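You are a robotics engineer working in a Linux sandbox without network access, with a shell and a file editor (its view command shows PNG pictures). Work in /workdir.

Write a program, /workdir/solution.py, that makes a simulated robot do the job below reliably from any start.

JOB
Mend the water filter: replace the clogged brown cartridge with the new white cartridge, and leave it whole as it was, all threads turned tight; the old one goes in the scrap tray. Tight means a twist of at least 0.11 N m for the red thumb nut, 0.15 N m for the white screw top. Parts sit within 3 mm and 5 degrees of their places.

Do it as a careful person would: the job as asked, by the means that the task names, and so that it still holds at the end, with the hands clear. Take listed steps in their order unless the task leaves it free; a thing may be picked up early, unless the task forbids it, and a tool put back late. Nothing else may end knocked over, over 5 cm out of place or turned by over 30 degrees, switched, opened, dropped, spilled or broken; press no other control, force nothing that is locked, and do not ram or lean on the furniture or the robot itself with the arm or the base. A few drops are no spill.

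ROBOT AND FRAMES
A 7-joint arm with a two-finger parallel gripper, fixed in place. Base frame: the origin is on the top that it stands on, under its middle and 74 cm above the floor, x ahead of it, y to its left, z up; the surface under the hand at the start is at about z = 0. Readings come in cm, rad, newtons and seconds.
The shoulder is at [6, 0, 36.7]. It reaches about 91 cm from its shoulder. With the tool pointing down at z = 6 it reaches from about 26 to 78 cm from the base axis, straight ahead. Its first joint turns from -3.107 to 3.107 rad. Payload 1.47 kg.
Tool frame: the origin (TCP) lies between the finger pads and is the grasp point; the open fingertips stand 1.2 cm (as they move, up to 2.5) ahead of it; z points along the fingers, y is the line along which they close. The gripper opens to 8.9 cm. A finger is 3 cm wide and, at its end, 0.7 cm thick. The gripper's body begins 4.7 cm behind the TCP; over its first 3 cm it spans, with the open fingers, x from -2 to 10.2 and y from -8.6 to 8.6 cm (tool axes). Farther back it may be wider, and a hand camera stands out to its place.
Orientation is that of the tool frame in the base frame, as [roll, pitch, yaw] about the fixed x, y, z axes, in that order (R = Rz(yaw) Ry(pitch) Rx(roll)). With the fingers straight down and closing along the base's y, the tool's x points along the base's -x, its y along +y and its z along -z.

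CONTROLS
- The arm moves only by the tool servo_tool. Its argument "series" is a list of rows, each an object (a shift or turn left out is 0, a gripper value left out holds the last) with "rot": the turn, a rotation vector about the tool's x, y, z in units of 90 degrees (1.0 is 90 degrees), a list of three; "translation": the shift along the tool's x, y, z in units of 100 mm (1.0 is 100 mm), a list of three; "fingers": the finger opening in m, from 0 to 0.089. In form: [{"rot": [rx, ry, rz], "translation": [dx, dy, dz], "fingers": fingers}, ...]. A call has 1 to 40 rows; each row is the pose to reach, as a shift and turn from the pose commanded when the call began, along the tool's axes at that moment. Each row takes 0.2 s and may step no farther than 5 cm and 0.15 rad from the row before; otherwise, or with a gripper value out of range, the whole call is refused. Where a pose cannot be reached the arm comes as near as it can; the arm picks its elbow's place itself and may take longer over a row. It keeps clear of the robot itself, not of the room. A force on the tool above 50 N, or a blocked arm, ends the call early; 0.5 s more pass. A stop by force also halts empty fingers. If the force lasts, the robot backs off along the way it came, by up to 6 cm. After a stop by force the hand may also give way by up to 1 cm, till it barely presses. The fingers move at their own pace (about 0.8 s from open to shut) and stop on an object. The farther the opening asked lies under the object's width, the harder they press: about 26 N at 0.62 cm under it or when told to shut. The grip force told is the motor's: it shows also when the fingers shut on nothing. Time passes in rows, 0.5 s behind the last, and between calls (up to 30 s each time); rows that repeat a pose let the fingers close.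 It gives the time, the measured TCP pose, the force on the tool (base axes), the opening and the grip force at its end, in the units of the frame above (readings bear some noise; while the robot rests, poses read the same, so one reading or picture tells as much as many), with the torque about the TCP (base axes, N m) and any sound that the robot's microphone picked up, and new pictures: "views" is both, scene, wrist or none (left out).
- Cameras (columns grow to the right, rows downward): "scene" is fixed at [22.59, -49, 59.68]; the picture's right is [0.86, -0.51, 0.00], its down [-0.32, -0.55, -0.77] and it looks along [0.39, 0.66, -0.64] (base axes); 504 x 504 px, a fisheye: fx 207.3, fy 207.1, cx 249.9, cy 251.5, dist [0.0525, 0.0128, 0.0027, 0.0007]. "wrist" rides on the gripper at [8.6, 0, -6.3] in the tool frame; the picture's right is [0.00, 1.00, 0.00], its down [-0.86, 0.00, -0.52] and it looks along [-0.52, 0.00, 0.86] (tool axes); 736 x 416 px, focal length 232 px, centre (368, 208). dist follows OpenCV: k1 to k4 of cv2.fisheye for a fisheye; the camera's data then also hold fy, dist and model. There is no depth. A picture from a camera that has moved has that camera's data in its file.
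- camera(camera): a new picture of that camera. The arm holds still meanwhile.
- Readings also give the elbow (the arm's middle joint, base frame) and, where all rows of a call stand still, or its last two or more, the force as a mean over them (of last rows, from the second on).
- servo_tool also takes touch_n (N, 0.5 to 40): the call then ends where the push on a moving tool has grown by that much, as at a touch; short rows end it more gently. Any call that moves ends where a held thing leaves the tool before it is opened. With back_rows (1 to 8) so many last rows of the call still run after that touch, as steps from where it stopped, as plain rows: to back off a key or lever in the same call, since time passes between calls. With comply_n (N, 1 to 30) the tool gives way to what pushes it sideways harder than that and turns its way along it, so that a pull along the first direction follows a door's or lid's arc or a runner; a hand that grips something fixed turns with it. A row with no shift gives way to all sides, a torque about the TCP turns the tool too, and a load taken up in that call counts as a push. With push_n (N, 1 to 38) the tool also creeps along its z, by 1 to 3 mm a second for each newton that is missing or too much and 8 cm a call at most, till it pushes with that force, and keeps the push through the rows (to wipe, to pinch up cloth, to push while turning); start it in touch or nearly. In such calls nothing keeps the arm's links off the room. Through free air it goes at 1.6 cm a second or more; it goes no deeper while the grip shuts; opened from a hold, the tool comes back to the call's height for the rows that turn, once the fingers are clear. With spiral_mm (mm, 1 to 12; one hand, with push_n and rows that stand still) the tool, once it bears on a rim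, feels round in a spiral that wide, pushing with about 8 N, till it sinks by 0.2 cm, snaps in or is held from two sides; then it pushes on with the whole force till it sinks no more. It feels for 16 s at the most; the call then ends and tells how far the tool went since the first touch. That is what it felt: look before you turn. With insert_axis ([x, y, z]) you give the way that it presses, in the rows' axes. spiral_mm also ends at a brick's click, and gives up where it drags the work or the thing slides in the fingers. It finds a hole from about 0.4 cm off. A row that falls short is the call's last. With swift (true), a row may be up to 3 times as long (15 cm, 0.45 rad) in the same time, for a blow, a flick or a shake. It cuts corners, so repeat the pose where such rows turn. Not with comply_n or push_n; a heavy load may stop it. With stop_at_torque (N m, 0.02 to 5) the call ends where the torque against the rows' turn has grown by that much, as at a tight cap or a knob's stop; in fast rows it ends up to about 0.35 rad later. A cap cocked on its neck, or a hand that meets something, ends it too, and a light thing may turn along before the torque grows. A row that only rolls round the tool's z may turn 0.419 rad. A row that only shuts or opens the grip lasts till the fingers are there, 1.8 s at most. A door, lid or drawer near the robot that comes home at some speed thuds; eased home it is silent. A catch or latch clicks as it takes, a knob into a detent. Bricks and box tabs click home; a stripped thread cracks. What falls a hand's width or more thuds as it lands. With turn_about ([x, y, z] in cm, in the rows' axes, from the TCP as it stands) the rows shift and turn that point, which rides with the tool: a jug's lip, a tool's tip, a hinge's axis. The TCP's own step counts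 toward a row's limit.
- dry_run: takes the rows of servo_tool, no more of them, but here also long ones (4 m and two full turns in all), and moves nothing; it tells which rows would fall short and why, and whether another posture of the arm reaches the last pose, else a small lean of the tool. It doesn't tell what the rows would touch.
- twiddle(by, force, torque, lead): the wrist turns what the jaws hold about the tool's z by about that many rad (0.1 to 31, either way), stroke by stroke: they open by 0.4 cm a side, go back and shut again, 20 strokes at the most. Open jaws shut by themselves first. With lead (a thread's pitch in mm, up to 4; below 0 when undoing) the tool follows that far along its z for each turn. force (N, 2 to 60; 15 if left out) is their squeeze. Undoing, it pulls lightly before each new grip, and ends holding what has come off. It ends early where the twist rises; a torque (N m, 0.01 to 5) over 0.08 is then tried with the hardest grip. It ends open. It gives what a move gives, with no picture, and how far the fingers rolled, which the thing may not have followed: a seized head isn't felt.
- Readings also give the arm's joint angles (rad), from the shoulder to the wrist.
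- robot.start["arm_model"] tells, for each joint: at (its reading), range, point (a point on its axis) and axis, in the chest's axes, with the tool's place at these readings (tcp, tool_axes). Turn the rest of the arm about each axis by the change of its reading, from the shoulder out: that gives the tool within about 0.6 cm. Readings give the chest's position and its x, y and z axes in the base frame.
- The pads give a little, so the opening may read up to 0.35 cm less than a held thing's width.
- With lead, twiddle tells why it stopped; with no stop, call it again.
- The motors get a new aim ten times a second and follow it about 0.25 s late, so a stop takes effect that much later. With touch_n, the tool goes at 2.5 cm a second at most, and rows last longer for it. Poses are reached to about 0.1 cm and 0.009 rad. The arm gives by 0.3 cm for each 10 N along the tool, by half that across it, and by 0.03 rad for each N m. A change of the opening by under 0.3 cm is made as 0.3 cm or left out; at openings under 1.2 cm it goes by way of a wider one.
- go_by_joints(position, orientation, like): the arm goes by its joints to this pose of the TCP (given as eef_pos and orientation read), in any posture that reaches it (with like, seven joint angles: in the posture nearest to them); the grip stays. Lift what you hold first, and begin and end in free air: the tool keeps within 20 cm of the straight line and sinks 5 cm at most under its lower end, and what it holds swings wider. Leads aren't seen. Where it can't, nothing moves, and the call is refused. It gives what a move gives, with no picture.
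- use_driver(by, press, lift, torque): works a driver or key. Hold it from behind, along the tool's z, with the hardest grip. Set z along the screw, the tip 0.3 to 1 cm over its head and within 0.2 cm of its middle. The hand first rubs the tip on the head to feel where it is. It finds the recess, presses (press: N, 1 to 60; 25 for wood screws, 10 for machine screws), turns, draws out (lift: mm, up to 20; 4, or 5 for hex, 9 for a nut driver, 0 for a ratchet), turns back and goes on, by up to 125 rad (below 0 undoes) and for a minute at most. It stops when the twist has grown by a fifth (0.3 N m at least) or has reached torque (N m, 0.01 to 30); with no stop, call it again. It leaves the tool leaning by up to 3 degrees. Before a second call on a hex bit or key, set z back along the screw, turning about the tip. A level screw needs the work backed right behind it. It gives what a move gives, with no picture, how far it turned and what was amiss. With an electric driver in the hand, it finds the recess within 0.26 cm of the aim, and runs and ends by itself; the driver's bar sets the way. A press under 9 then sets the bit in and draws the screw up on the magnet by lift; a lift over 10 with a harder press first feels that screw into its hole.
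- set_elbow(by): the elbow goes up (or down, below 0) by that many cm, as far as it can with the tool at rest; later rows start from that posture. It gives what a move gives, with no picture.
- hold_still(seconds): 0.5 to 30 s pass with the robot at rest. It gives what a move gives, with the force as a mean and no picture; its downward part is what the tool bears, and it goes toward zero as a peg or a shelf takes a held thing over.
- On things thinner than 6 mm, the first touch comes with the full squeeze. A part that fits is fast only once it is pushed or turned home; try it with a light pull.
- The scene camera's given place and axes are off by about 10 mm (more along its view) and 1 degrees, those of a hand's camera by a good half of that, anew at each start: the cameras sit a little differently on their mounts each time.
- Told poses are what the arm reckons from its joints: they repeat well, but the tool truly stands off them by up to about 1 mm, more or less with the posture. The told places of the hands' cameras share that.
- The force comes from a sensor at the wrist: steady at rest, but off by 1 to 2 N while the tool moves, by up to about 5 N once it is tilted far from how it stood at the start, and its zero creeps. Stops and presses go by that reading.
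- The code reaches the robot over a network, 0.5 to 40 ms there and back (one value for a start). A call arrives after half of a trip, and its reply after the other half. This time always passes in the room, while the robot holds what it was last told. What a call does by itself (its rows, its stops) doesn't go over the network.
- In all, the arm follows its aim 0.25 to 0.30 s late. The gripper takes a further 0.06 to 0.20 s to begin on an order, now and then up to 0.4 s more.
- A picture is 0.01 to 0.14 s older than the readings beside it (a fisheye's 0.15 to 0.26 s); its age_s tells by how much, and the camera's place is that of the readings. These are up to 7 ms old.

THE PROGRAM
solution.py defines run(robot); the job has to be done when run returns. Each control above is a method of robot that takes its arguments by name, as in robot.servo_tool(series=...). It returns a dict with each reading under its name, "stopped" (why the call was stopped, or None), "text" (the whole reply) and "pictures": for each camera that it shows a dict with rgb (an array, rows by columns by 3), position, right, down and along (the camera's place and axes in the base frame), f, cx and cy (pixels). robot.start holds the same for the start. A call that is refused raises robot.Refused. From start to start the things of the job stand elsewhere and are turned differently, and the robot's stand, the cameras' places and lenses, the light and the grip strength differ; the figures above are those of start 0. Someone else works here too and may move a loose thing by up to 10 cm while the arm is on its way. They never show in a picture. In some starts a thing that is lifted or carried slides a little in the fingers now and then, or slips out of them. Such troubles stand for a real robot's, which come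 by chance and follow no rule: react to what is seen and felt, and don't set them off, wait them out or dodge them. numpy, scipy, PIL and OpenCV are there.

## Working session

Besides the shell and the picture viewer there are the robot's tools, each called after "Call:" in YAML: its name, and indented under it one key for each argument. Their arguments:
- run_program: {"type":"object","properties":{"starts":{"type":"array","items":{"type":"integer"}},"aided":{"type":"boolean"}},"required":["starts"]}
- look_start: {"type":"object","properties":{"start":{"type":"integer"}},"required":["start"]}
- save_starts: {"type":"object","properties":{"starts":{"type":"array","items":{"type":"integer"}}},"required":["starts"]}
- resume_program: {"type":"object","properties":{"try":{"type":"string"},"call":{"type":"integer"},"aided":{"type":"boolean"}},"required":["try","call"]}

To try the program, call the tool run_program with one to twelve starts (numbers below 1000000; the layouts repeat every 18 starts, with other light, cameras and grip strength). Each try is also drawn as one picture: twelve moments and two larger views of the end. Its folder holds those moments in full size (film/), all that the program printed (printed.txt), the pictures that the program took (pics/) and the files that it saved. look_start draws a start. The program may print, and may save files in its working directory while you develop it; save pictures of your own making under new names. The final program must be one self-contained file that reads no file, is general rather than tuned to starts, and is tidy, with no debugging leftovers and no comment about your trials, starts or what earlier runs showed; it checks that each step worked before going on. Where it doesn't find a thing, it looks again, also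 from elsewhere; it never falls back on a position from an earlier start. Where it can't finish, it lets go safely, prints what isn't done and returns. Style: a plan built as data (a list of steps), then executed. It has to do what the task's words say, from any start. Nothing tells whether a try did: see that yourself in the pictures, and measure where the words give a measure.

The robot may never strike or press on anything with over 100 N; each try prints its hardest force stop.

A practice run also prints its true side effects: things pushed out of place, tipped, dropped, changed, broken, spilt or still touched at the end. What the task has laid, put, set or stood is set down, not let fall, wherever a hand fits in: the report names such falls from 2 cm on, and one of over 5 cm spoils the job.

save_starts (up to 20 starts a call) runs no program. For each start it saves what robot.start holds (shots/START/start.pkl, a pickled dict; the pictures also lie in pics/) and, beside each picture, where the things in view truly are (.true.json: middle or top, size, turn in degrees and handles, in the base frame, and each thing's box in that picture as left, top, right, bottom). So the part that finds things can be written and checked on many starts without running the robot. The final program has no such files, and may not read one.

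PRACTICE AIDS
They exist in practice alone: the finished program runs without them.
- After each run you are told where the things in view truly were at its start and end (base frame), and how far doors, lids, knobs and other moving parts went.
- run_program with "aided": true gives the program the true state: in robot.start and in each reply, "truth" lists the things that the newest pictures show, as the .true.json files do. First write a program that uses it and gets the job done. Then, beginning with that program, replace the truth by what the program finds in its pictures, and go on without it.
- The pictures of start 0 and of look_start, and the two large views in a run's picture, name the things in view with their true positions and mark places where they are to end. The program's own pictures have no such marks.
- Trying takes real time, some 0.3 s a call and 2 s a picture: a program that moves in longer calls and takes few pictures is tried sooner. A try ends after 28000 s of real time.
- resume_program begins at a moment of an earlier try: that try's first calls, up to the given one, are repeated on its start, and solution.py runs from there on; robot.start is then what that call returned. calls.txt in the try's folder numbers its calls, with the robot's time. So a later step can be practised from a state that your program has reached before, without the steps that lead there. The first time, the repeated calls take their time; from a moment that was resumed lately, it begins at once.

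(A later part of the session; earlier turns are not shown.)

```bash
cd /workdir; ls runs; cat runs/*_start4/printed.txt; grep -h -E "refused|no posture" runs/01[2-9]*/printed.txt runs/02*/printed.txt | cut -c1-200
```

```text
002_start0
003_start0
004_start0
005_start0
007_start0
008_start0
009_start0
010_start0
011_start0
012_start0
012_start1
012_start12
012_start13
012_start14
012_start17
012_start2
012_start3
012_start4
012_start5
012_start6
012_start9
go [ 44.4 -11.1  42. ] [-0.32 -0.58  0.04  2.44  0.03  0.88 -0.02] [ 0.01  0.   -0.01 -0.   -0.    0.    0.  ] 4.8 None
go [41.8 -3.8 42. ] [-0.21 -0.74  0.08  2.53  0.08  0.95 -0.07] [ 0.01 -0.   -0.    0.   -0.   -0.    0.  ] 6.5 None
go [ 48.4 -26.4  42. ] [-0.67 -0.17  0.01  2.07  0.31  0.95 -0.84] [-0.02  0.    0.01 -0.    0.    0.   -0.  ] 9.2 None
refused it found no way there; nothing moved
refused it found no way there; nothing moved
no posture [ 23.09028389 -27.04526063  42.        ]
go [ 11.7 -49.7  42. ] [-1.52 -0.17  0.15  2.07 -0.28  0.94  0.82] [ 0.09  0.   -0.09 -0.   -0.02  0.01  0.02] 12.7 None
refused it found no way there; nothing moved
go [ -5.9 -34.   42. ] [-2.02 -0.74  0.09  2.53  0.09  0.95 -0.07] [ 0.05 -0.   -0.04  0.   -0.04 -0.    0.03] 15.3 None
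go [ 30.2 -38.3  27. ] [-1.09  0.01  0.08  2.2  -0.    0.93  2.4 ] [-0.04 -0.    0.04  0.   -0.   -0.    0.  ] 19.7 None
go [ 30.2 -38.3  27. ] [-1.13  0.01  0.13  2.2  -0.    0.93  0.8 ] [ 0.04 -0.   -0.05 -0.    0.    0.   -0.  ] 23.1 None
go [ 30.2 -38.3  27. ] [-1.1   0.01  0.09  2.2  -0.    0.93 -0.8 ] [ 0.04  0.   -0.04 -0.    0.    0.   -0.  ] 26.4 None
go [ 30.2 -38.3  27. ] [-1.07  0.01  0.06  2.2  -0.    0.93 -2.4 ] [ 0.04  0.   -0.04 -0.    0.   -0.   -0.  ] 29.8 None
go [ 32.  -28.5  26. ] [-0.6  -0.31 -0.06  2.65 -0.75  0.7  -1.49] [-0.  0.  0. -0.  0.  0. -0.] 32.5 None
go [ 29.1 -44.2  28. ] [-1.34  0.42  0.19  1.62  0.14  1.45 -2.59] [ 0.03 -0.   -0.03 -0.    0.01  0.   -0.01] 35.3 None
go [ 30.2 -38.3  20.5] [-1.18  0.13  0.18  2.27 -0.03  0.74 -2.38] [ 0.01  0.   -0.01 -0.   -0.    0.01  0.  ] 37.7 None
refused it found no way there; nothing moved
refused it found no way there; nothing moved
no posture [ 19.97371012 -28.7926171   42.        ]
refused it found no way there; nothing moved
refused it found no way there; nothing moved
no posture [-12.14459614  31.06200675  42.        ]
refused it found no way there; nothing moved
refused it found no way there; nothing moved
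refused it found no way there; nothing moved
no posture [-15.50887798  28.87556485  42.        ]
refused it found no way there; nothing moved
no posture [ 20.39015459 -28.57953343  42.        ]
refused it found no way there; nothing moved
refused it found no way there; nothing moved
no posture [ 26.66763857 -24.43202414  42.        ]
refused it found no way there; nothing moved
refused it found no way there; nothing moved
no posture [ 24.13156464 -26.36064552  42.        ]
refused it found no way there; nothing moved
refused it found no way there; nothing moved
no posture [ 23.24697566 -26.94923873  42.        ]
refused it found no way there; nothing moved
refused it found no way there; nothing moved
refused it found no way there; nothing moved
no posture [ 23.09028389 -27.04526063  42.        ]
refused it found no way there; nothing moved
refused it found no way there; nothing moved
refused it found no way there; nothing moved
no posture [ 23.07002921 -27.07434912  42.        ]
refused it found no way there; nothing moved
refused it found no way there; nothing moved
no posture [-14.01685873  29.9377577   42.        ]grep: runs/02*/printed.txt: No such file or directory
```

```bash
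cd /workdir && ls && ls src runs && cat src/a_head.py src/b_geom.py src/c_kin.py
```

```text
e1.py
e10.py
e2.py
e3.py
e4.py
e5.py
e6.py
e7.py
e8.py
e9.py
geo.py
lg.sh
lib0.py
pics
runs
sheet.py
shots
solution.py
src
start0
v
runs:
002_start0
003_start0
004_start0
005_start0
007_start0
008_start0
009_start0
010_start0
011_start0
012_start0
012_start1
012_start12
012_start13
012_start14
012_start17
012_start2
012_start3
012_start4
012_start5
012_start6
012_start9

src:
a_head.py
b_geom.py
c_kin.py
"""Replace the clogged cartridge of the water filter.

The filter is a stack of parts on an upright rod.  The program surveys the table with the hand camera,
takes the stack off part by part, swaps the cartridge and builds the stack up again.  Parts low on the
rod are held with a leaning hand, so that the rod passes beside the gripper's body.
Lengths are in cm, angles in rad, forces in N and twists in N m.
"""
from dataclasses import dataclass, field

import cv2
import numpy as np
from scipy import ndimage
from scipy.optimize import least_squares
from scipy.spatial.transform import Rotation

UP = np.array([0.0, 0.0, 1.0])


# ---------------------------------------------------------------- geometry

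class Trouble(Exception):
    """A step could not be done."""


def unit(v):
    v = np.asarray(v, float)
    return v / np.maximum(np.linalg.norm(v, axis=-1, keepdims=True), 1e-12)


def turn(rotvec):
    return cv2.Rodrigues(np.asarray(rotvec, float))[0]


def turn_between(start, end):
    """The rotation vector, in the outer frame, that takes one orientation to another."""
    return Rotation.from_matrix(end @ start.T).as_rotvec()


def tilt_to(axis):
    """The least rotation that takes the vertical to this axis."""
    normal = np.cross(UP, axis)
    if np.linalg.norm(normal) < 1e-9:
        return np.eye(3) if axis[2] > 0 else turn([np.pi, 0, 0])
    return turn(unit(normal) * np.arctan2(np.linalg.norm(normal), axis[2]))


def level(heading):
    return np.array([np.cos(heading), np.sin(heading), 0.0])


def at_height(point, z):
    return np.array([point[0], point[1], z])


def hand_axes(heading, lean=0.0):
    """Tool axes, fingers down, the camera's side toward the heading and the hand leaning that way."""
    x = level(heading)
    return np.column_stack([x, np.cross(-UP, x), -UP]) @ turn([0, -lean, 0])


@dataclass
class Pose:
    p: np.ndarray
    R: np.ndarray

    def apply(self, points):
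        return np.asarray(points) @ self.R.T + self.p

    def local(self, points):
        return (np.asarray(points) - self.p) @ self.R

    def __matmul__(self, other):
        return Pose(self.apply(other.p), self.R @ other.R)

    def inverse(self):
        return Pose(-self.p @ self.R, self.R.T)

    def shifted(self, shift):
        return Pose(self.p + shift, self.R)

    def raised_to(self, z):
        return Pose(at_height(self.p, z), self.R)

    def toward(self, other, share):
        return Pose(self.p + share * (other.p - self.p), turn(share * turn_between(self.R, other.R)) @ self.R)


# ---------------------------------------------------------------- the arm's kinematics

class Kinematics:
    """Forward and inverse kinematics from the arm model that the robot tells."""

    def __init__(self, start):
        model = start["arm_model"]
        chest = Pose(np.array(start["chest position"], float), np.array(start["chest axes"], float).T)
        self.rest = np.array(model["at"], float)
        self.low, self.high = np.array(model["range"], float).T
        self.points = chest.apply(model["point"])
        self.axes = unit(np.array(model["axis"], float) @ chest.R.T)
        self.tool = Pose(chest.apply(model["tcp"]), Rotation.from_euler("xyz", start["orientation"]).as_matrix())
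        self.shoulder = self.points[0]

    def chain(self, joints):
        """The tool's pose, and a point and the axis of each joint."""
        R, t = np.eye(3), np.zeros(3)
        points, axes = np.empty((7, 3)), np.empty((7, 3))
        for i, change in enumerate(joints - self.rest):
            points[i], axes[i] = R @ self.points[i] + t, R @ self.axes[i]
            R = R @ turn(self.axes[i] * change)
            t = points[i] - R @ self.points[i]
        return Pose(R @ self.tool.p + t, R @ self.tool.R), points, axes

    def solve(self, goal, joints, rounds=40):
        """Joint angles near the given ones that reach the goal, or None."""
        joints = np.array(joints, float)
        for _ in range(rounds):
            tool, points, axes = self.chain(joints)
            error = np.r_[(goal.p - tool.p) / 30, turn_between(tool.R, goal.R)]
            size = np.linalg.norm(error)
            if size < 1e-3:
                return joints
            jacobian = np.vstack([np.cross(axes, tool.p - points).T / 30, axes.T])
            step = jacobian.T @ np.linalg.solve(jacobian @ jacobian.T + (1e-4 + 0.02 * size) * np.eye(6), error)
            joints += step * min(1.0, 0.5 / np.abs(step).max())
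        return None

    def margin(self, joints):
        """How far the posture is from the joints' ends and from a stretched elbow."""
        return min((joints - self.low).min(), (self.high - joints).min(), joints[3] - 0.55)

    def postures(self, goal, near):
        """Elbow-up postures that reach the goal, the nearest to the given one first."""
        offset = goal.p - 24 * goal.R[:, 2] - self.shoulder
        azimuth = np.arctan2(offset[1], offset[0])
        roll = np.pi + azimuth - np.arctan2(goal.R[1, 1], goal.R[0, 1]) - np.pi / 2
        seeds = [near] + [[azimuth, 0.1, 0.0, 2.1, wrist, bend, roll - wrist]
                          for wrist, bend in ((0, 0.8), (1.4, 0.8), (-1.4, 0.8), (0, -0.6), (2.4, 0.8), (-2.4, 0.8))]
        found = []
        for seed in seeds:
            joints = self.solve(goal, seed)
            if joints is None:
                continue
            joints[::2] = (joints[::2] + np.pi) % (2 * np.pi) - np.pi
            if self.margin(joints) > 0.12 and abs(joints[2]) < 1.3 \
                    and all(np.abs(joints - other).max() > 0.4 for other in found):
                found.append(joints)
        return sorted(found, key=lambda joints: np.abs(joints - near).sum() + 3 * abs(joints[2]))

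    def follow(self, joints, start, end):
        """The postures along a straight move of the tool, or None where it can't be followed."""
        count = int(max(np.linalg.norm(end.p - start.p) / 3, np.linalg.norm(turn_between(start.R, end.R)) / 0.2)) + 1
        path = [joints]
        for share in np.arange(1, count + 1) / count:
            joints = self.solve(start.toward(end, share), joints, 12)
            if joints is None or self.margin(joints) < 0.1 or np.abs(joints - path[-1]).max() > 0.45:
                return None
            path.append(joints)
        return path
```

```bash
cd /workdir && cat lib0.py geo.py sheet.py lg.sh; cat e10.py
```

```text
import numpy as np
from scipy.spatial.transform import Rotation as Rot
from PIL import Image
np.set_printoptions(precision=3,suppress=True,linewidth=200)
def Rof(r): return Rot.from_euler('xyz', r['orientation']).as_matrix()
def down(yaw, lean=0.0):
    """tool x points along heading yaw (rad); hand leans toward +x by lean"""
    x=np.array([np.cos(yaw),np.sin(yaw),0]); z=np.array([0,0,-1.0]); y=np.cross(z,x)
    return np.column_stack([x,y,z])@Rot.from_rotvec([0,-lean,0]).as_matrix()
def tip(w): return 1.27+np.sqrt(5.5**2-(3.5465-(8.89-w)/2)**2)-4.204
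def tr(r,names):
    for t in r.get('truth',[]):
        if any(n in t['name'] for n in names): print('   TRUE',t['name'],t.get('centre'),t.get('yaw'),t.get('tilt'),t.get('foot_top_z'))
class Arm:
    def __init__(s,robot):
        s.r=robot; s.last=robot.start; s.sync()
    def sync(s): s.cp,s.cR=s.p,s.R
    @property
    def p(s): return np.array(s.last['eef_pos'])
    @property
    def R(s): return Rof(s.last)
    def show(s,tag):
        l=s.last
        extra=[x for x in l['text'].split('\n') if x.split(':')[0] not in ('time_s','eef_pos','orientation','contact_force','ft_torque','gripper_width','gripper_force','joint angles','elbow','chest position','chest axes')]
        print(tag,'t',l['time_s'],'p',l['eef_pos'],'err',s.p-s.cp,Rot.from_matrix(s.R@s.cR.T).as_rotvec(),'F',l['contact_force'],'T',l['ft_torque'],'w',l['gripper_width'],l['gripper_force'],'q',l['joint angles'],*extra)
    def move(s,p=None,R=None,fingers=None,step=4.0,hold=0,tag='move',**kw):
        p0,R0=s.cp,s.cR
        R=R0 if R is None else R
        p=p0 if p is None else np.array(p,float)
        d=R0.T@(p-p0); rv=Rot.from_matrix(R0.T@R).as_rotvec()
        n=int(max(1,np.ceil(np.linalg.norm(d)/step),np.ceil(np.linalg.norm(rv)/0.14)))
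        rows=[{'translation':list(d*k/n/10),'rot':list(rv*k/n/(np.pi/2))} for k in range(1,n+1)]
        rows+= [dict(rows[-1]) for _ in range(hold)]
        if fingers is not None:
            for r in rows: r['fingers']=fingers
        s.last=s.r.servo_tool(series=rows,**kw)
        s.cp,s.cR=p,R
        s.show(tag)
        if s.last['stopped'] or 'push_n' in kw or 'comply_n' in kw:
            if 'touch_n' in kw:
                u=(p-p0)/np.linalg.norm(p-p0); s.cp=p0+u*((s.p-p0)@u)
            else: s.sync()
        return s.last
    def by(s,d,**kw): return s.move(s.cp+np.array(d),**kw)
    def jump(s,p,R=None,like=None):
        R=s.cR if R is None else R
        s.last=s.r.go_by_joints(position=[float(x) for x in p],orientation=list(Rot.from_matrix(R).as_euler('xyz')),like=s.last['joint angles'] if like is None else like)
        s.cp,s.cR=np.array(p,float),R; s.show('jump')
    def grip(s,w,**kw):
        s.last=s.r.servo_tool(series=[{'fingers':w/100}],**kw); s.show('grip'); return s.last
    def call(s,name,**kw):
        s.last=getattr(s.r,name)(**kw); s.show(name)
        if name=='twiddle': s.sync()
        return s.last
    def pic(s,names=(),cam='wrist'):
        r=s.r.camera(camera=cam); tr(r,names)
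        return r
import pickle,json,numpy as np,cv2
from PIL import Image
def load(png):
    d=json.load(open(png[:-4]+'.json')); d={k:(np.array(v) if isinstance(v,list) else v) for k,v in d.items()}
    d['rgb']=np.array(Image.open(png).convert('RGB')); return d
def proj(c,P):
    d=np.asarray(P,float)-c['position']; z=d@c['along']
    return np.stack([c['cx']+c['f']*(d@c['right'])/z,c['cy']+c['f']*(d@c['down'])/z],-1),z
def onz(c,uv,z):
    d=c['along']+c['right']*(uv[0]-c['cx'])/c['f']+c['down']*(uv[1]-c['cy'])/c['f']
    return c['position']+d*(z-c['position'][2])/d[2]
def ortho(c,z=0,x=(-30,70),y=(-100,100),res=0.4):
    X,Y=np.meshgrid(np.arange(x[1],x[0],-res),np.arange(y[1],y[0],-res),indexing='ij')
    uv,d=proj(c,np.stack([X,Y,X*0+z],-1)); uv[d<=0]=-10
    return cv2.remap(c['rgb'],uv[...,0].astype('f4'),uv[...,1].astype('f4'),cv2.INTER_LINEAR)
import sys,glob,numpy as np
from PIL import Image, ImageDraw
# usage: sheet.py run cols scale [crop l,t,r,b] [idx list]
run=sys.argv[1]; cols=int(sys.argv[2]); sc=float(sys.argv[3])
crop=tuple(map(int,sys.argv[4].split(','))) if len(sys.argv)>4 and sys.argv[4]!='-' else (0,0,736,416)
f=sorted(glob.glob(f'runs/{run}/pics/*wrist.png'))
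if len(sys.argv)>5:
    s=sys.argv[5]
    if ':' in s:
        a,b=s.split(':'); f=f[int(a) if a else None:int(b) if b else None]
    else:
        w=[int(x) for x in s.split(',')]; f=[x for x in f if int(x.split('/')[-1].split('_')[0]) in w]
ims=[]
for x in f:
    im=Image.open(x).convert('RGB').crop(crop); im=im.resize((int(im.width*sc),int(im.height*sc)),Image.LANCZOS)
    ImageDraw.Draw(im).text((3,3),x.split('/')[-1].split('_')[0],fill=(255,255,0)); ims.append(np.array(im))
while len(ims)%cols: ims.append(ims[0]*0)
Image.fromarray(np.vstack([np.hstack(ims[i:i+cols]) for i in range(0,len(ims),cols)])).save('v/a.png')
print(len(f))
sed -e 's/joints allow a turn[^]]*]//; s/mean force/mf/; s/the force on the tool changed.*//' runs/$1/printed.txt | cut -c1-${2:-260}


def run(robot):
    import time
    kin=Kinematics(robot.start); last=robot.start
    T={t['name']:t for t in robot.start['truth']}
    c=np.array(T['water filter base']['centre']); 
    def go(pose):
        nonlocal last
        q=np.array(last['joint angles'])
        for like in kin.postures(pose,q):
            try:
                last=robot.go_by_joints(position=[float(v) for v in pose.p],orientation=[float(v) for v in Rotation.from_matrix(pose.R).as_euler('xyz')],like=[float(v) for v in like])
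            except robot.Refused as e:
                print('refused',e); continue
            print('go',np.round(pose.p,1),np.round(like,2),np.round(np.array(last['joint angles'])-like,2),last['time_s'],last['stopped'])
            last=robot.servo_tool(series=[{}],views='wrist')
            return True
        print('no posture',pose.p); return False
    p=np.array(last['eef_pos'])
    last=robot.servo_tool(series=[{'translation':[0,0,-(42-p[2])/10*k/4]} for k in range(1,5)])
    d=p-kin.shoulder; az0=np.arctan2(d[1],d[0])
    go(Pose(at_height(kin.shoulder+40*level(az0),42),hand_axes(az0,-0.4)))
    d=c-kin.shoulder; az=np.arctan2(d[1],d[0])
    sg=1 if az0>az else -1
    for da,r,h in ((0.9,36,0.0),(0.45,50,0.6),(0,32,0.0),(-0.45,50,-0.6),(-0.9,36,0.0)):
        go(Pose(at_height(kin.shoulder+r*level(az+sg*da),42),hand_axes(az+sg*(da+h),-0.4)))
    for h in (-2.4,-0.8,0.8,2.4):
        go(Pose(at_height(c,27),hand_axes(az-sg*0+h*sg,0)))
    for h,l,s,z in ((2.4,0.5,10,26),(2.4,-0.4,-6,28),(2.4,0,0,20.5)):
        go(Pose(at_height(c+s*level(az+h*sg),z),hand_axes(az+h*sg,l)))
```

```bash
cd /workdir && ls runs/012_start0/pics runs/012_start0; cat runs/012_start0/pics/$(ls runs/012_start0/pics | grep json | sed -n 3p); echo; cat shots/0/pics/000_wrist.true.json | head -c 4000; ls shots/0/pics; python3 sheet.py 012_start0 2 1 - 0:8
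```

```text
runs/012_start0:
calls.txt
film
film.png
pics
printed.txt
solution.py

runs/012_start0/pics:
000_scene.json
000_scene.png
000_wrist.json
000_wrist.png
003_wrist.json
003_wrist.png
006_wrist.json
006_wrist.png
008_wrist.json
008_wrist.png
013_wrist.json
013_wrist.png
016_wrist.json
016_wrist.png
019_wrist.json
019_wrist.png
021_wrist.json
021_wrist.png
024_wrist.json
024_wrist.png
026_wrist.json
026_wrist.png
029_wrist.json
029_wrist.png
031_wrist.json
031_wrist.png
034_wrist.json
034_wrist.png
{"position": [0.75, -45.15, 51.23], "right": [-0.9932, 0.1162, 0.0024], "down": [0.1153, 0.9829, 0.1433], "along": [0.0143, 0.1425, -0.9897], "f": 232.1, "cx": 368.0, "cy": 208.0, "age_s": 0.024}
{"time_s": 0.0, "things": [{"name": "water filter base", "centre": [25.7, -40.6, 8.3], "size": [19.2, 14.4, 16.6], "yaw": -84.0, "tilt": 0, "foot_top_z": [0.0, 16.6], "box": [322, 221, 418, 277]}, {"name": "new white cartridge", "centre": [22.5, -14.0, 2.8], "size": [5.0, 5.0, 4.0], "yaw": -95.0, "tilt": 0, "foot_top_z": [0.8, 4.8], "box": [492, 228, 531, 263]}, {"name": "blue spacer", "centre": [25.7, -40.6, 6.7], "size": [4.4, 4.4, 1.1], "yaw": -84.0, "tilt": 0, "foot_top_z": [6.2, 7.3], "box": [358, 264, 381, 271]}, {"name": "carbon block", "centre": [25.7, -40.6, 8.8], "size": [5.0, 5.0, 3.0], "yaw": -84.0, "tilt": 0, "foot_top_z": [7.3, 10.3], "box": [355, 267, 385, 286]}, {"name": "pressure plate", "centre": [25.7, -40.6, 10.8], "size": [5.4, 5.4, 1.1], "yaw": -84.0, "tilt": 0, "foot_top_z": [10.3, 11.4], "box": [354, 280, 387, 305]}, {"name": "filter cover", "centre": [25.7, -40.6, 8.9], "size": [7.2, 7.2, 13.3], "yaw": -84.0, "tilt": 0, "foot_top_z": [2.2, 15.5], "box": [347, 245, 394, 323]}, {"name": "red thumb nut", "centre": [25.7, -40.6, 12.3], "size": [3.0, 3.0, 1.9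], "yaw": -84.0, "tilt": 0, "foot_top_z": [11.4, 13.3], "box": [361, 294, 380, 308]}, {"name": "white screw top", "centre": [25.7, -40.6, 16.4], "size": [3.6, 3.6, 1.8], "yaw": -84.0, "tilt": 0, "foot_top_z": [15.5, 17.3], "box": [358, 313, 384, 340]}, {"name": "clogged brown cartridge", "centre": [25.7, -40.6, 4.2], "size": [5.0, 5.0, 4.0], "yaw": -84.0, "tilt": 0, "foot_top_z": [2.2, 6.2], "box": [356, 247, 383, 274]}, {"name": "filter scrap", "top": [25.1, -65.1, 0.4], "size": [12.4, 12.4], "yaw": -119.0}, {"name": "scrap tray", "centre": [25.1, -65.1, 1.5], "size": [13.0, 13.0, 3.0], "yaw": -119.0, "tilt": 0, "foot_top_z": [0.0, 3.0], "box": [201, 216, 286, 276]}, {"name": "cartridge board", "centre": [23.4, -14.8, 0.4], "size": [9.0, 9.0, 0.8], "yaw": -90.0, "tilt": 0, "foot_top_z": [0.0, 0.8], "box": [471, 221, 530, 257]}]}000_scene.json
000_scene.png
000_scene.true.json
000_wrist.json
000_wrist.png
000_wrist.true.json
8
```

View /workdir/v/a.png

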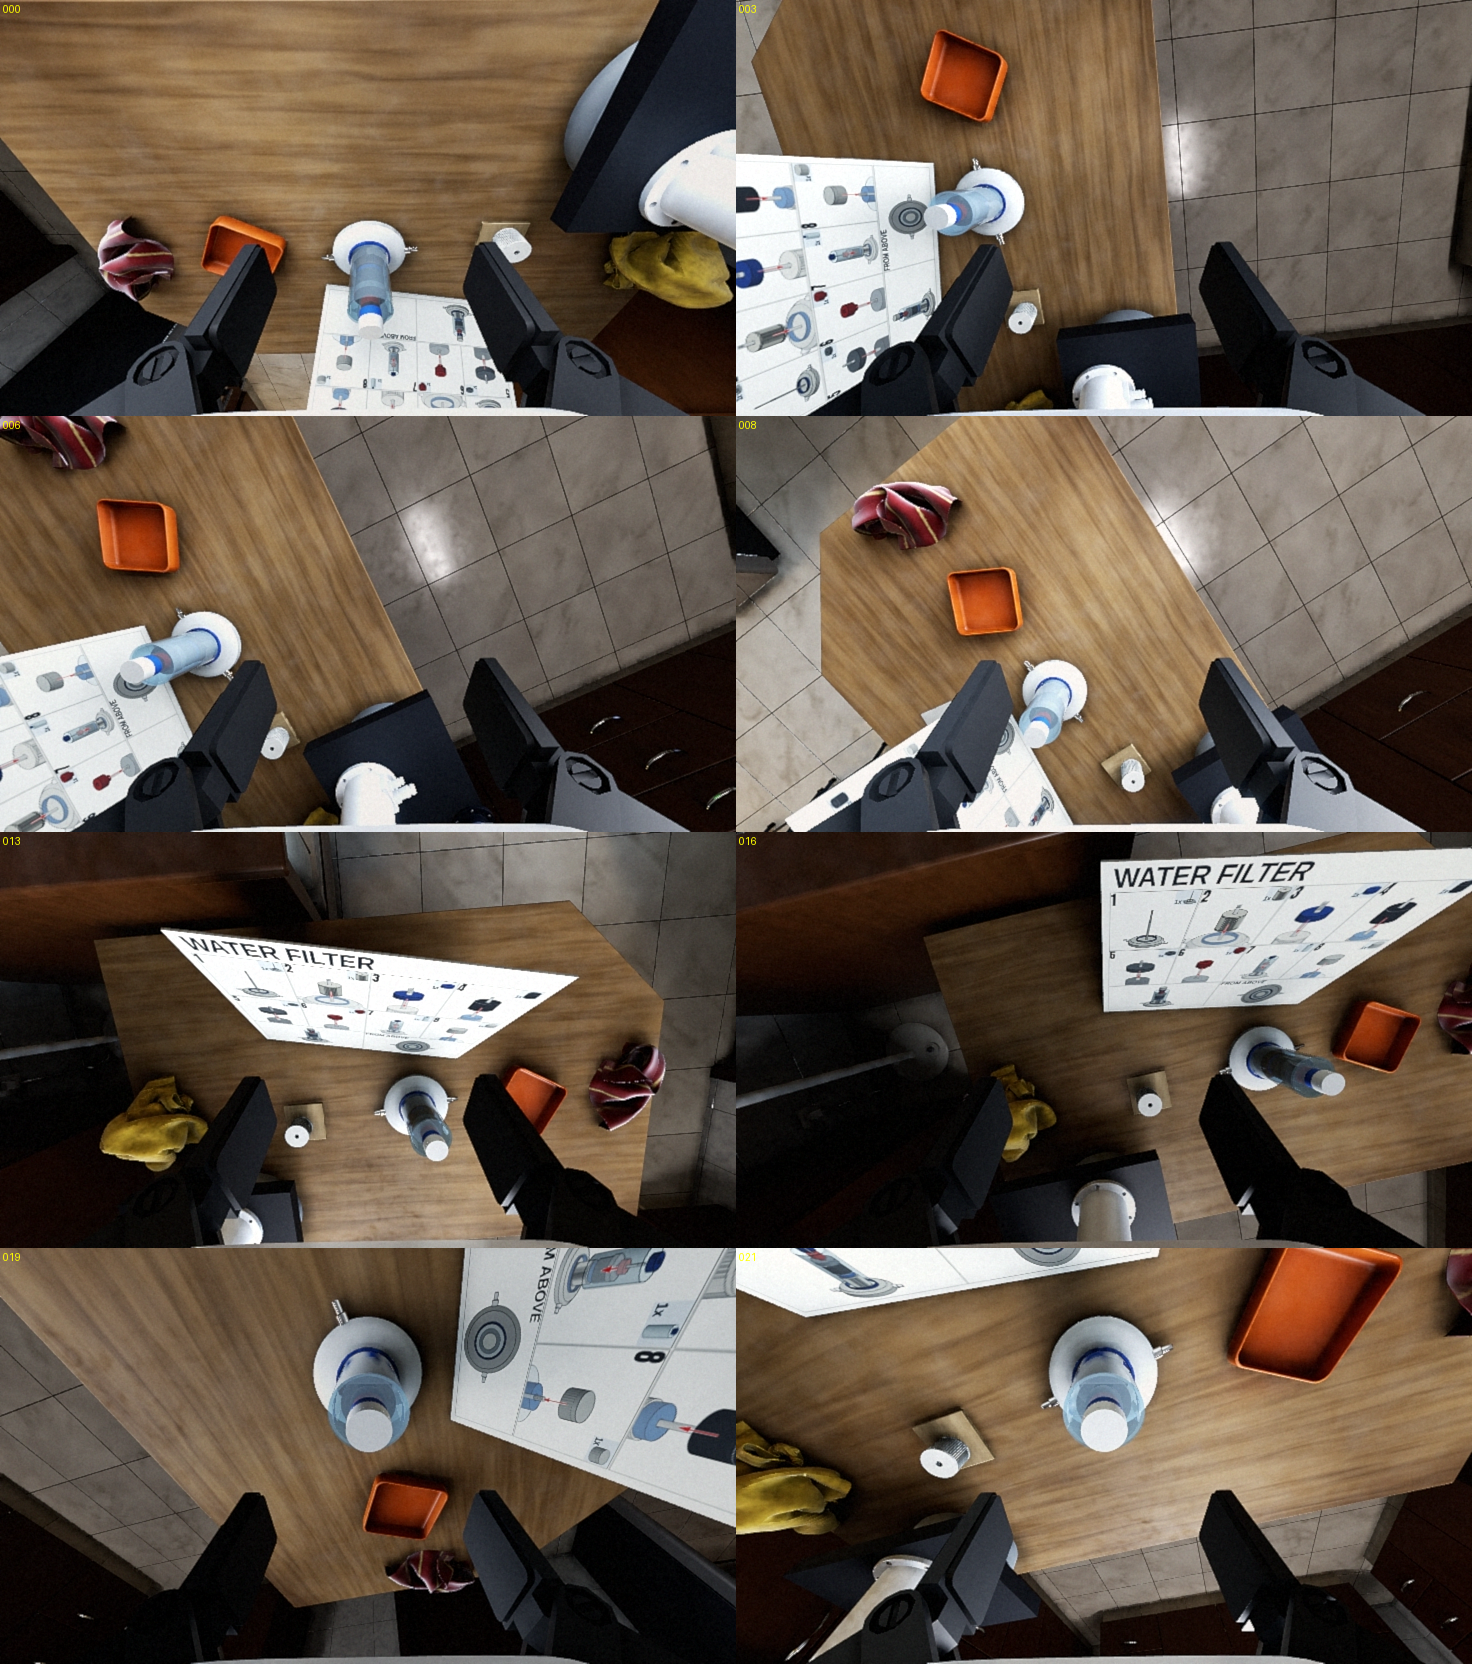

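```bash
cd /workdir && cat > multi.py <<'E'
import sys,glob,numpy as np
from PIL import Image, ImageDraw
# multi.py prefix idx(list of positions) cols scale starts
pre=sys.argv[1]; idx=[int(x) for x in sys.argv[2].split(',')]; cols=int(sys.argv[3]); sc=float(sys.argv[4])
ims=[]
for s in sys.argv[5].split(','):
    f=sorted(glob.glob(f'runs/{pre}_start{s}/pics/*wrist.png'))
    for i in idx:
        x=f[i]; im=Image.open(x).convert('RGB'); im=im.resize((int(im.width*sc),int(im.height*sc)),Image.LANCZOS)
        ImageDraw.Draw(im).text((3,3),s+':'+x.split('/')[-1].split('_')[0],fill=(255,255,0)); ims.append(np.array(im))
while len(ims)%cols: ims.append(ims[0]*0)
Image.fromarray(np.vstack([np.hstack(ims[i:i+cols]) for i in range(0,len(ims),cols)])).save('v/a.png')
E
python3 multi.py 012 2,4 4 0.62 1,2,3,4,5,6,9,12,13,14,17
```

```text
(no output)
```

View /workdir/v/a.png

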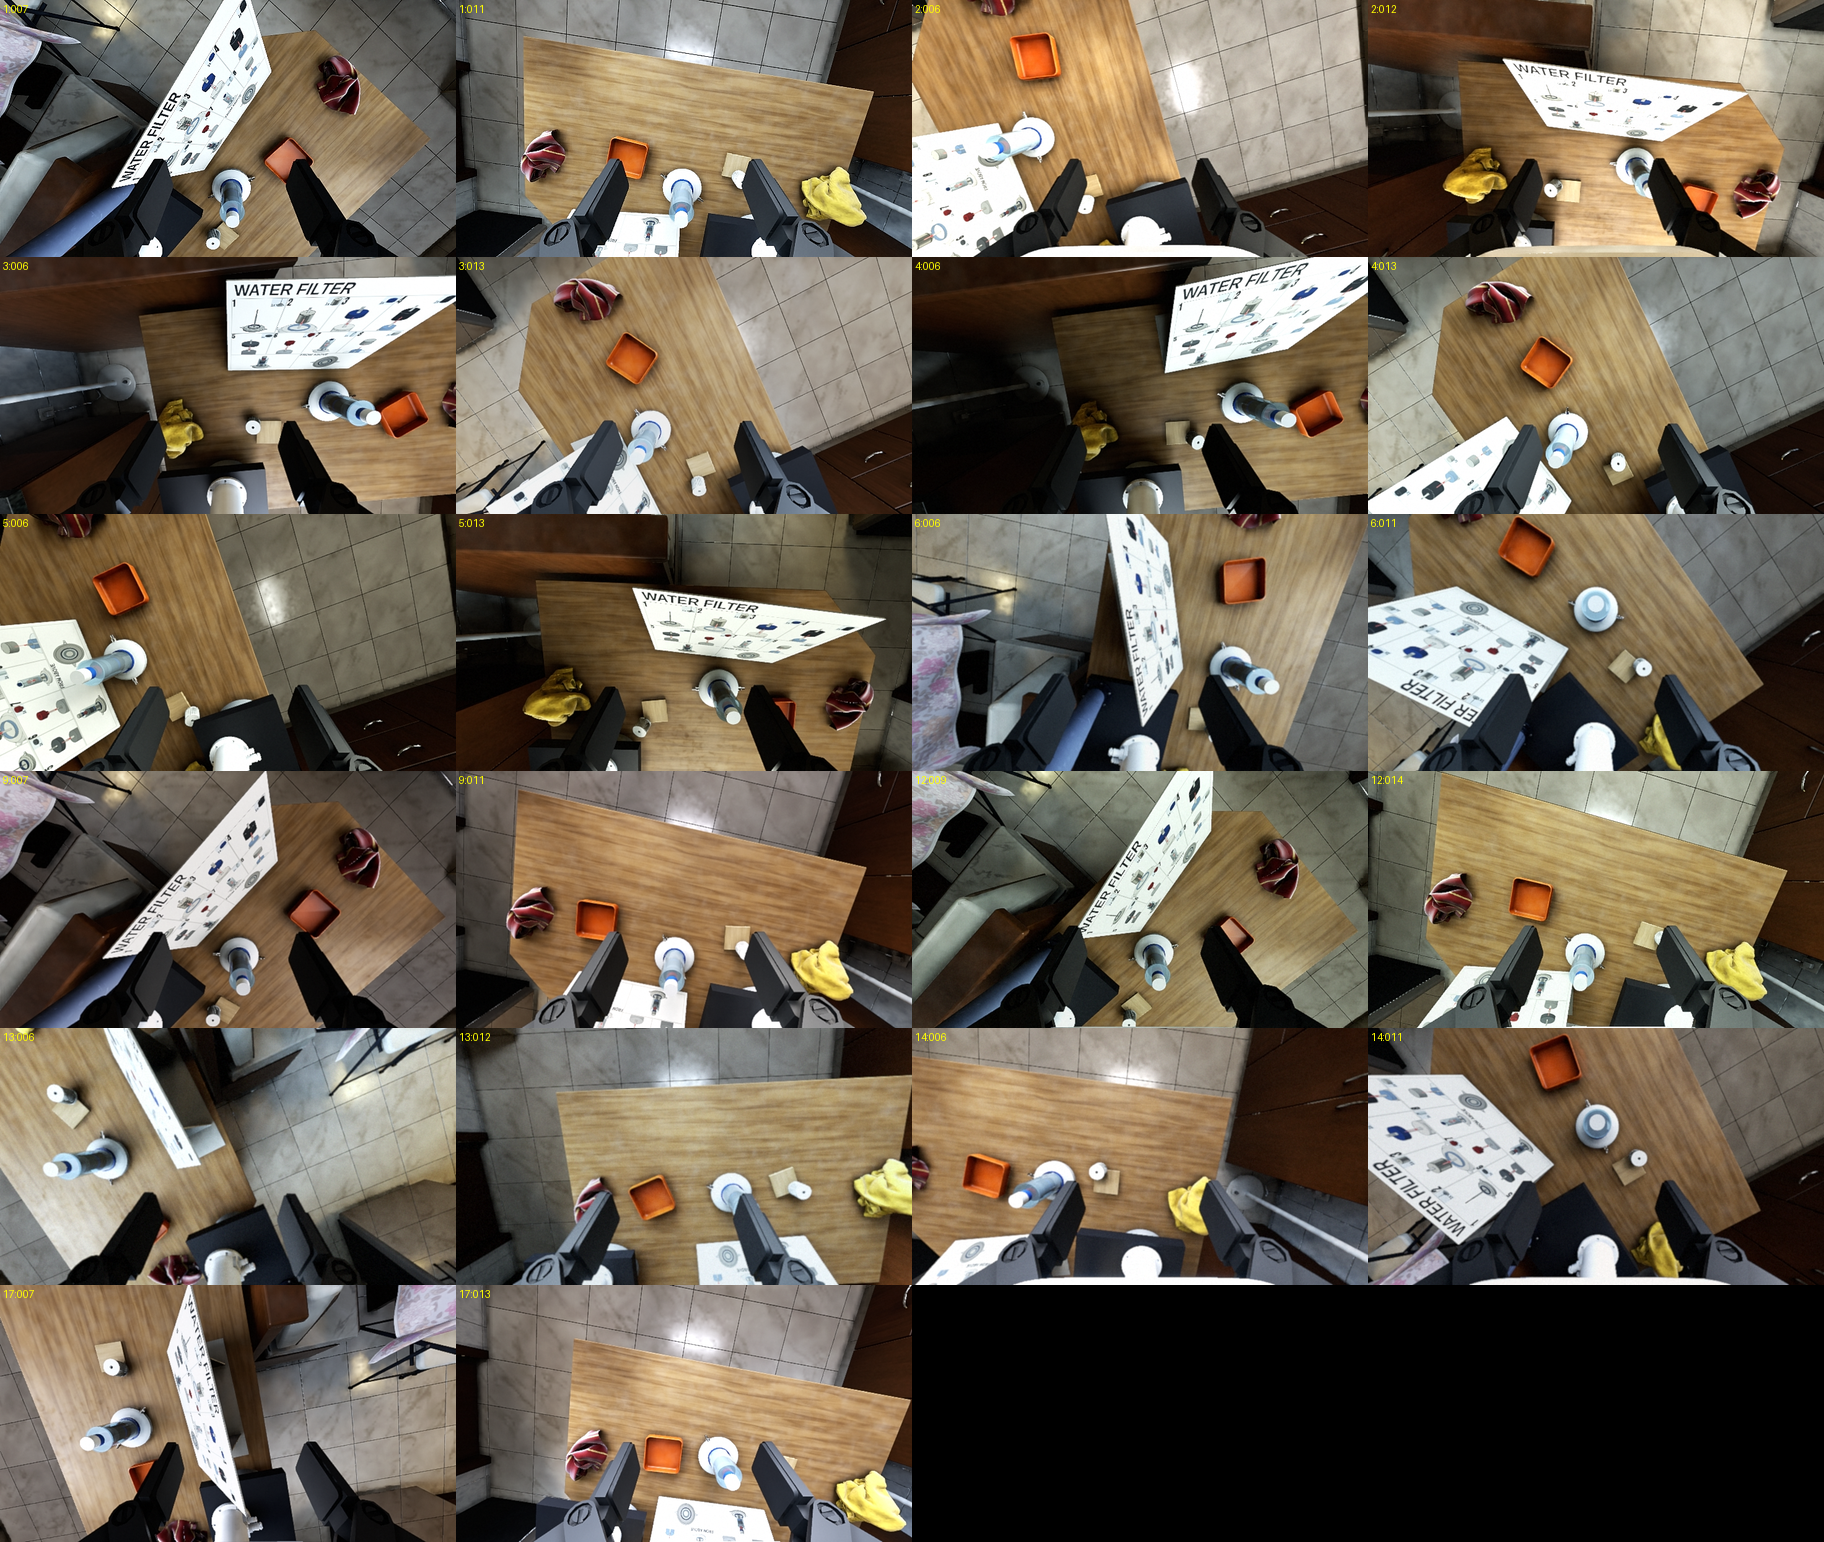

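```bash
cd /workdir && for r in 004 005 007 008 009 010 011; do echo $r $(ls runs/${r}_start0/pics | grep wrist.png | cut -c1-3 | tr '\n' ' '); done; python3 - <<'E'
import glob,numpy as np
from PIL import Image, ImageDraw
fs=[]
for r in ('005','007','008','009','010','011'):
    f=sorted(glob.glob(f'runs/{r}_start0/pics/*wrist.png')); fs+=f[1:]
print(len(fs))
fs=fs[::max(1,len(fs)//24)][:24]
ims=[]
for x in fs:
    im=Image.open(x).convert('RGB'); im=im.resize((460,260),Image.LANCZOS)
    ImageDraw.Draw(im).text((3,3),x[5:8]+':'+x.split('/')[-1][:3],fill=(255,255,0)); ims.append(np.array(im))
while len(ims)%4: ims.append(ims[0]*0)
Image.fromarray(np.vstack([np.hstack(ims[i:i+4]) for i in range(0,len(ims),4)])).save('v/a.png')
E
```

```text
004 048 050 052 057 060 066 068 073 077 082 084 087 089 091 095 098 101 104 107 110
005 112 115 119 122 124 127 129 133 137 140 142 146 150 152 154 158 161 163 166 168 171 175 178 180 183 185 187
007 160 163 165 169 171 173 177 181 183 186 188 190
008 198 200 202
009 262 264 266 269 275 277 278 286 289 293 298 302 307 310
010 317 323 326 330 335 338 343 350 353 357 362 365 371 377 381 385 390 393 398 404 407 411 416 421 423 426 428 431 433 436 438 440
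011 441 459 465 471 475 478 484 490 493 497 501 505 511 513 516 518 520 538
100
```

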